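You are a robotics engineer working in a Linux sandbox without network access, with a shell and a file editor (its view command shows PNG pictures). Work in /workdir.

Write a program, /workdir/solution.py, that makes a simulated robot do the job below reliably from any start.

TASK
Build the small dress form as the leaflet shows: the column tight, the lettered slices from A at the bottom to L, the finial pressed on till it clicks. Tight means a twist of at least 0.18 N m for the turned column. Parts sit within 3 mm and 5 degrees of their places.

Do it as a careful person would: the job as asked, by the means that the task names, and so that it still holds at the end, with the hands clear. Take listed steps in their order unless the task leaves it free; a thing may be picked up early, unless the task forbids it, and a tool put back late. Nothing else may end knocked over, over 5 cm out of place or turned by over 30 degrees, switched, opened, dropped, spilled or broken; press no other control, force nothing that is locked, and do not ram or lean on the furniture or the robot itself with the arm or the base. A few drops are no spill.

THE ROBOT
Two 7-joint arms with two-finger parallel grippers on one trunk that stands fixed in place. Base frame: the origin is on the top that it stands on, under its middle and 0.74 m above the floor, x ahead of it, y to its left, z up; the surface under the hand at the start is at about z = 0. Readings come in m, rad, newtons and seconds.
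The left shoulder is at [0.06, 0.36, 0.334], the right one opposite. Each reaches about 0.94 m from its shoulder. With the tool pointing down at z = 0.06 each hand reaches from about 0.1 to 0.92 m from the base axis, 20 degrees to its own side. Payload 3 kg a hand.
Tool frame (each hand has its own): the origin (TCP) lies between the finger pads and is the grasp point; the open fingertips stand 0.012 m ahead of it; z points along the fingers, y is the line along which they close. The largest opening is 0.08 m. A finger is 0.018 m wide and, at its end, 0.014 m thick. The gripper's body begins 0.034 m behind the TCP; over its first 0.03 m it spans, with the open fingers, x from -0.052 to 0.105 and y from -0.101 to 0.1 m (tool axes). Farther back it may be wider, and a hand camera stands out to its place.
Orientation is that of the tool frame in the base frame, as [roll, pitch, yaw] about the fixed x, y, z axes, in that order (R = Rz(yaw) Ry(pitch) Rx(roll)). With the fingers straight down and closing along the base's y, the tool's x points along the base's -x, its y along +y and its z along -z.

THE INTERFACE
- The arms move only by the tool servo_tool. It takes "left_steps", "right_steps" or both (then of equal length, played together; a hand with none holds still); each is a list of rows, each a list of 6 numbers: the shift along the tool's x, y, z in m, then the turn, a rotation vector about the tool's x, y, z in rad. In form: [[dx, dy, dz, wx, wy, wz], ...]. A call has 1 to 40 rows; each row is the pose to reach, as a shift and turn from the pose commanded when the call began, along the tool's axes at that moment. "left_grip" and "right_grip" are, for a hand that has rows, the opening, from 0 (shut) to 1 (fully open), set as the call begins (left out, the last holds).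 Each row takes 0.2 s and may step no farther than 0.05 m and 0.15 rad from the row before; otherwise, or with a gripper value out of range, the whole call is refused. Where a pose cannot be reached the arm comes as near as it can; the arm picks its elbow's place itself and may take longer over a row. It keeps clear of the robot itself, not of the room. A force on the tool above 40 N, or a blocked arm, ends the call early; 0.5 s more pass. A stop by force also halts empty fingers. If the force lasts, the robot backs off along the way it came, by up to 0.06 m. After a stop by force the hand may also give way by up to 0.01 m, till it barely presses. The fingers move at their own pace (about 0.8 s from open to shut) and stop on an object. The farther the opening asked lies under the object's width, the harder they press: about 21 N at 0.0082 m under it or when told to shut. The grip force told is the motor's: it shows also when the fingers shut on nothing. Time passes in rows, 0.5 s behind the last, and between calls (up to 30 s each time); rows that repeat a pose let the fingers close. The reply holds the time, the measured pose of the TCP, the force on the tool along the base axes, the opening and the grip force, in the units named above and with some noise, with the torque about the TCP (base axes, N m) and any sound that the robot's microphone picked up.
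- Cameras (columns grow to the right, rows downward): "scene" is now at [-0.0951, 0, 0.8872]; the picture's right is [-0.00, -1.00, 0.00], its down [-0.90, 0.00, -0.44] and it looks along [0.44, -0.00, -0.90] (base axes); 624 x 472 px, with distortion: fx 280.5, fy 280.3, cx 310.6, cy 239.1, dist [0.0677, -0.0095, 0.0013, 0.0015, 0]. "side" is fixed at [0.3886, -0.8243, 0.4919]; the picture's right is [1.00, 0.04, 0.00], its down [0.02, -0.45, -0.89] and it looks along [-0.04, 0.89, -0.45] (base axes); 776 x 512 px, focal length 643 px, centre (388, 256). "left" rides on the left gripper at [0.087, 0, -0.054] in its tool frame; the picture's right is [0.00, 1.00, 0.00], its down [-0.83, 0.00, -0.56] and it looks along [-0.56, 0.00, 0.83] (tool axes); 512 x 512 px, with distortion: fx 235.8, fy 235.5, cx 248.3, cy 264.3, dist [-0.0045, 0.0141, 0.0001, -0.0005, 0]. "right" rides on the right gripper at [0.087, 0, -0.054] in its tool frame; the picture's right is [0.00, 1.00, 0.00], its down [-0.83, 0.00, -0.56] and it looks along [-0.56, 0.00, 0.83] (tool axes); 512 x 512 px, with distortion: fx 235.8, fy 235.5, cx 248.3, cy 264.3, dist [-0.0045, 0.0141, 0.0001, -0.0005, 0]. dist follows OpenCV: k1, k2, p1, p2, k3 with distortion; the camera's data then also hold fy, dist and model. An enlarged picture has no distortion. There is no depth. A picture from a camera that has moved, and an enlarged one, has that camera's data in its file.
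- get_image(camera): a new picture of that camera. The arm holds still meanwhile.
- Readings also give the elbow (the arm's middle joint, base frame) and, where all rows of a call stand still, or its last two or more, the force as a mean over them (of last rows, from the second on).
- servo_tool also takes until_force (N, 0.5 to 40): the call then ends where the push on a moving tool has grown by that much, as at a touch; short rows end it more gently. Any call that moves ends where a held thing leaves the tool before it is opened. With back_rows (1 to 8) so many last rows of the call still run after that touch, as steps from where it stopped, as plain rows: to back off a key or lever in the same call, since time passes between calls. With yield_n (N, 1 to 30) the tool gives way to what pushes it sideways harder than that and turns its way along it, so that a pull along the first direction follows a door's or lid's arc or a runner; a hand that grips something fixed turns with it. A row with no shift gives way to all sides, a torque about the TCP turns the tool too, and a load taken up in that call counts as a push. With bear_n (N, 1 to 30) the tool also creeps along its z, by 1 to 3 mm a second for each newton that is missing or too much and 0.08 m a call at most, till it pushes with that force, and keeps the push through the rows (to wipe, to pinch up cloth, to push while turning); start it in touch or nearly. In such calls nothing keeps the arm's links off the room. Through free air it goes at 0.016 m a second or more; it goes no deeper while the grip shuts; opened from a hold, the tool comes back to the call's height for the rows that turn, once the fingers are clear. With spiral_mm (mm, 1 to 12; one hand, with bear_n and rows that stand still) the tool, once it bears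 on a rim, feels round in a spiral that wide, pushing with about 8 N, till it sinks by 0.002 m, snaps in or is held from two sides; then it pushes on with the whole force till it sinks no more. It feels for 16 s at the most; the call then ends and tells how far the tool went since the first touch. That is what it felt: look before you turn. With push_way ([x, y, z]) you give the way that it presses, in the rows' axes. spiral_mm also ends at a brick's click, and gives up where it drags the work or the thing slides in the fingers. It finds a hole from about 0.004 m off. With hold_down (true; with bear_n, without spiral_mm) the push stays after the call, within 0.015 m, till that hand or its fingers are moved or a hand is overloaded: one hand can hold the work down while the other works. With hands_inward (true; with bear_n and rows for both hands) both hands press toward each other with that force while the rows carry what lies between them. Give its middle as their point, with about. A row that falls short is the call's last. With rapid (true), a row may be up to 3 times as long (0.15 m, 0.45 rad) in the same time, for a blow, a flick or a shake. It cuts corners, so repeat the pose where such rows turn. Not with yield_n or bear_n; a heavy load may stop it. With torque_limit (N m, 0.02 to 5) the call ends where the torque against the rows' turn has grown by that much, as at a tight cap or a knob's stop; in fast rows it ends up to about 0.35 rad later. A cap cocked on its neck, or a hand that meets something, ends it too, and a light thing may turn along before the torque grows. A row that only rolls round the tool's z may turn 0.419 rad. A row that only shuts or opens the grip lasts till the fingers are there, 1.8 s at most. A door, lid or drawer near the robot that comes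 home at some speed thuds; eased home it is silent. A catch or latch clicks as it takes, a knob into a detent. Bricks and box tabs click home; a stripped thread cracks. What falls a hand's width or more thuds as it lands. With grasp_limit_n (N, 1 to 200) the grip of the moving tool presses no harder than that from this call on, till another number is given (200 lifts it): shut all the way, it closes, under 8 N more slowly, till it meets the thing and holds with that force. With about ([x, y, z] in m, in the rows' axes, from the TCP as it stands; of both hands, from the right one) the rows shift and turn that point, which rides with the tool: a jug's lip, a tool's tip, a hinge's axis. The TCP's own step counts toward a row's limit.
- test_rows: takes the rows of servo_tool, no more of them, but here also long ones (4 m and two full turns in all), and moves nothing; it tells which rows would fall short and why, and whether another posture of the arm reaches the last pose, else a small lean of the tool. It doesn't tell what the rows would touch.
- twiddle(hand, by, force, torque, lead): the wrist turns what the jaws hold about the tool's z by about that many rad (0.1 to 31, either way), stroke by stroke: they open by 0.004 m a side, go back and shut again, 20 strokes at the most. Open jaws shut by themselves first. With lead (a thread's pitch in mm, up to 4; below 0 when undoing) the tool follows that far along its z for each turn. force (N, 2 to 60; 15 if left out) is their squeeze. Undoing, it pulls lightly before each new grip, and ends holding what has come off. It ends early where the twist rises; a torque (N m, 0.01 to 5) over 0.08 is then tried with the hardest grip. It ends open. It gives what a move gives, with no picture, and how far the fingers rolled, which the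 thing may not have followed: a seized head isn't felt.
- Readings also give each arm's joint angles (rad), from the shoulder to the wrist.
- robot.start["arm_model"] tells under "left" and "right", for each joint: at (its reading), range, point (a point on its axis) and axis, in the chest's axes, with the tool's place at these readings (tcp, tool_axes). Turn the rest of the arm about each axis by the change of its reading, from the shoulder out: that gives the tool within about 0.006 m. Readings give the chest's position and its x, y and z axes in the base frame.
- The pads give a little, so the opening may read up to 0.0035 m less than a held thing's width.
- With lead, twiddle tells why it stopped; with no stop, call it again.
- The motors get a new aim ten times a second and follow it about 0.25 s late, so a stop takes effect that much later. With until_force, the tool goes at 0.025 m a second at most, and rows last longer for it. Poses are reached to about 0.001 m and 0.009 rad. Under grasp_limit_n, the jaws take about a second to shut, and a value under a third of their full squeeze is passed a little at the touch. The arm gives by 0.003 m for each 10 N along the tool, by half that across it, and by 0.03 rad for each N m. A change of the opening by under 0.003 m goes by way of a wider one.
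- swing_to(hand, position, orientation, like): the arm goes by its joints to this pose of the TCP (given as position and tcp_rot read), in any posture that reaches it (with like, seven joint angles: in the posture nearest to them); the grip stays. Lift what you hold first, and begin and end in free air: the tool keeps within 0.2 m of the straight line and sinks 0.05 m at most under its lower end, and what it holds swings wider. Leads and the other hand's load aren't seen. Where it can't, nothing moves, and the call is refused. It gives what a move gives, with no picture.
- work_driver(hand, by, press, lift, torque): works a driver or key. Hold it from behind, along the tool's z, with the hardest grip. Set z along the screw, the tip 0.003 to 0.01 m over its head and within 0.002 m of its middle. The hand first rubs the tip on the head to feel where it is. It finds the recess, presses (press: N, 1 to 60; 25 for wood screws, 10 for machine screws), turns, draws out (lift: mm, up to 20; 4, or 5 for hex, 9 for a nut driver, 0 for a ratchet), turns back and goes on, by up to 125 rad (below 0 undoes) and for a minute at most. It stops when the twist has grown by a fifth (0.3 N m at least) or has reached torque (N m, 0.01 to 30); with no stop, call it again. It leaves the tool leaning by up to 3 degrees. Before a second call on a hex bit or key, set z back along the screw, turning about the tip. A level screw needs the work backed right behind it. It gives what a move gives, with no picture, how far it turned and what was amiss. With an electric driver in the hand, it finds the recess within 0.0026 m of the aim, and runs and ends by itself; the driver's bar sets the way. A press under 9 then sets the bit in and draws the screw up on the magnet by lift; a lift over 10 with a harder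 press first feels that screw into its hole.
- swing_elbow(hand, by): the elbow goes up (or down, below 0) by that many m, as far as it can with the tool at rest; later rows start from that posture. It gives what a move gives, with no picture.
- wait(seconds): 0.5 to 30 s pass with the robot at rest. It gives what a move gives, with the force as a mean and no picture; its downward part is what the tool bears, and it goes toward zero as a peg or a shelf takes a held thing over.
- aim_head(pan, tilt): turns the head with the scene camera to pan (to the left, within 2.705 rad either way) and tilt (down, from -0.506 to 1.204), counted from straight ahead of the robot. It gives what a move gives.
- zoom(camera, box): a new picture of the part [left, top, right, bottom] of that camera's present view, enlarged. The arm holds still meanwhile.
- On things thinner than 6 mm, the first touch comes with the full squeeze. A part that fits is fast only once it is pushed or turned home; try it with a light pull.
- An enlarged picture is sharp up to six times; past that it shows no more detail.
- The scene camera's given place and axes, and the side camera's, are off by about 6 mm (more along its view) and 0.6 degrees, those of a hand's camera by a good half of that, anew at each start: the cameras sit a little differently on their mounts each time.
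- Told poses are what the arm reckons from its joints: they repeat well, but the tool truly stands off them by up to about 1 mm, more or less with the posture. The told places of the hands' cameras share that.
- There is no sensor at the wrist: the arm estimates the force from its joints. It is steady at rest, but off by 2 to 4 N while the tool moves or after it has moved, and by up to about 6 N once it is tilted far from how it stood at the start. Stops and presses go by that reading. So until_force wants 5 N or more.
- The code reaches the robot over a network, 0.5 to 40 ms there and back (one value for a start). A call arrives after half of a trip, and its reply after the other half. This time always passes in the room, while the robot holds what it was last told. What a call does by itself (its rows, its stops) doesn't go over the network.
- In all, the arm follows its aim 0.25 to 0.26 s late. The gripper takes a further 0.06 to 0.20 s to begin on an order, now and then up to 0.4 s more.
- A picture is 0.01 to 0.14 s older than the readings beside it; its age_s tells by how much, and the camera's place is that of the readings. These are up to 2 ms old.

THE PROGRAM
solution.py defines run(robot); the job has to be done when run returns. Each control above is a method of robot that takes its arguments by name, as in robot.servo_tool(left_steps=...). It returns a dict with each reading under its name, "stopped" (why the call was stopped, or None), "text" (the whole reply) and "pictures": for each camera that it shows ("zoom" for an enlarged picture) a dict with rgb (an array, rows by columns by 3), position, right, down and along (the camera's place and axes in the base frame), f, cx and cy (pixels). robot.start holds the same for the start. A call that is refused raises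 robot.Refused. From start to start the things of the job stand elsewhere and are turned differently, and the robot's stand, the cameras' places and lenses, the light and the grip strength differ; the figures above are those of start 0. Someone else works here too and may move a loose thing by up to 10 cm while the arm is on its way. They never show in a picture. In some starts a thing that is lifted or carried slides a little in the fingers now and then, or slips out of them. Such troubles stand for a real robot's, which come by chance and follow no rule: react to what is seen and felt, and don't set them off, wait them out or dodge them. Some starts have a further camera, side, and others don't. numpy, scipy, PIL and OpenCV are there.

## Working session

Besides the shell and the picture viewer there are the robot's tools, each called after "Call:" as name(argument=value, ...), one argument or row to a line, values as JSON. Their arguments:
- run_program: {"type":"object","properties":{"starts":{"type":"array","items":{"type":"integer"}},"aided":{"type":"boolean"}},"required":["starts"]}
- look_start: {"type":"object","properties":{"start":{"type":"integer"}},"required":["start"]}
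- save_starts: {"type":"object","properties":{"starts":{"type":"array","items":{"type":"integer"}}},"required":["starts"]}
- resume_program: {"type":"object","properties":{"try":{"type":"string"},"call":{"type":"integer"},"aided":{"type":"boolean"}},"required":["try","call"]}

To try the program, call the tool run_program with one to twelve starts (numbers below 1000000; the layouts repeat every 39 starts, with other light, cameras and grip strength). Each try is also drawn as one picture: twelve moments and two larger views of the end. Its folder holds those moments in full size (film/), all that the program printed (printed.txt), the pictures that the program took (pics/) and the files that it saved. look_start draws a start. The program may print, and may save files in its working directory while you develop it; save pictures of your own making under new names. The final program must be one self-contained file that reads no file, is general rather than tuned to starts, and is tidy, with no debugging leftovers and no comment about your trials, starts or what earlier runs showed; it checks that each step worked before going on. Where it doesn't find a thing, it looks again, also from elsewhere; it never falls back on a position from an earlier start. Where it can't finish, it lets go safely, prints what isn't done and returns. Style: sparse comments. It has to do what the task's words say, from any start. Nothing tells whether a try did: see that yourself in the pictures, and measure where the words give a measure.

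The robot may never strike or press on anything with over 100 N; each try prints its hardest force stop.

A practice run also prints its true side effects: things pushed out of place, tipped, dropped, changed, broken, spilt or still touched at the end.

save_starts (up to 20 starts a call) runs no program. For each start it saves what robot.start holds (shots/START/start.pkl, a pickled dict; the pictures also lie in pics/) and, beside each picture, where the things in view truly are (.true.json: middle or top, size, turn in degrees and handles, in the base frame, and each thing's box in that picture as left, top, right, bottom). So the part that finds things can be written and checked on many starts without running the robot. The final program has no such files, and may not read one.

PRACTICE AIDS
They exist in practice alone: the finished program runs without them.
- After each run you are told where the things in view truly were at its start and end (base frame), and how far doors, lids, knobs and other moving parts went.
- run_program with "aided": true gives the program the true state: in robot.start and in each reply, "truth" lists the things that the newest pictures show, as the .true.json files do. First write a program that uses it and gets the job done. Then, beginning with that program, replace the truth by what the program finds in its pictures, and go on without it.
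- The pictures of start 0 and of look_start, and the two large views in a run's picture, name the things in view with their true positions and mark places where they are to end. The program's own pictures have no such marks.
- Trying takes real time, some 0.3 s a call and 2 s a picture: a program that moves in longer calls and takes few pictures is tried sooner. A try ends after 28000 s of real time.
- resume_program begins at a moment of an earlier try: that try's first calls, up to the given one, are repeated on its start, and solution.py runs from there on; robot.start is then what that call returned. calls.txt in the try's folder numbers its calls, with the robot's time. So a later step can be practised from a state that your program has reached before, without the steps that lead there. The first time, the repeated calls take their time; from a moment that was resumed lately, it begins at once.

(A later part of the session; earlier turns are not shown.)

View /tmp/a.png

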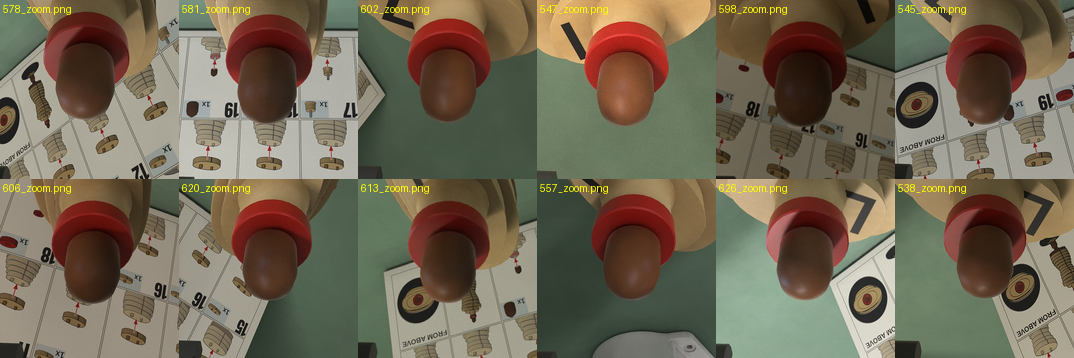

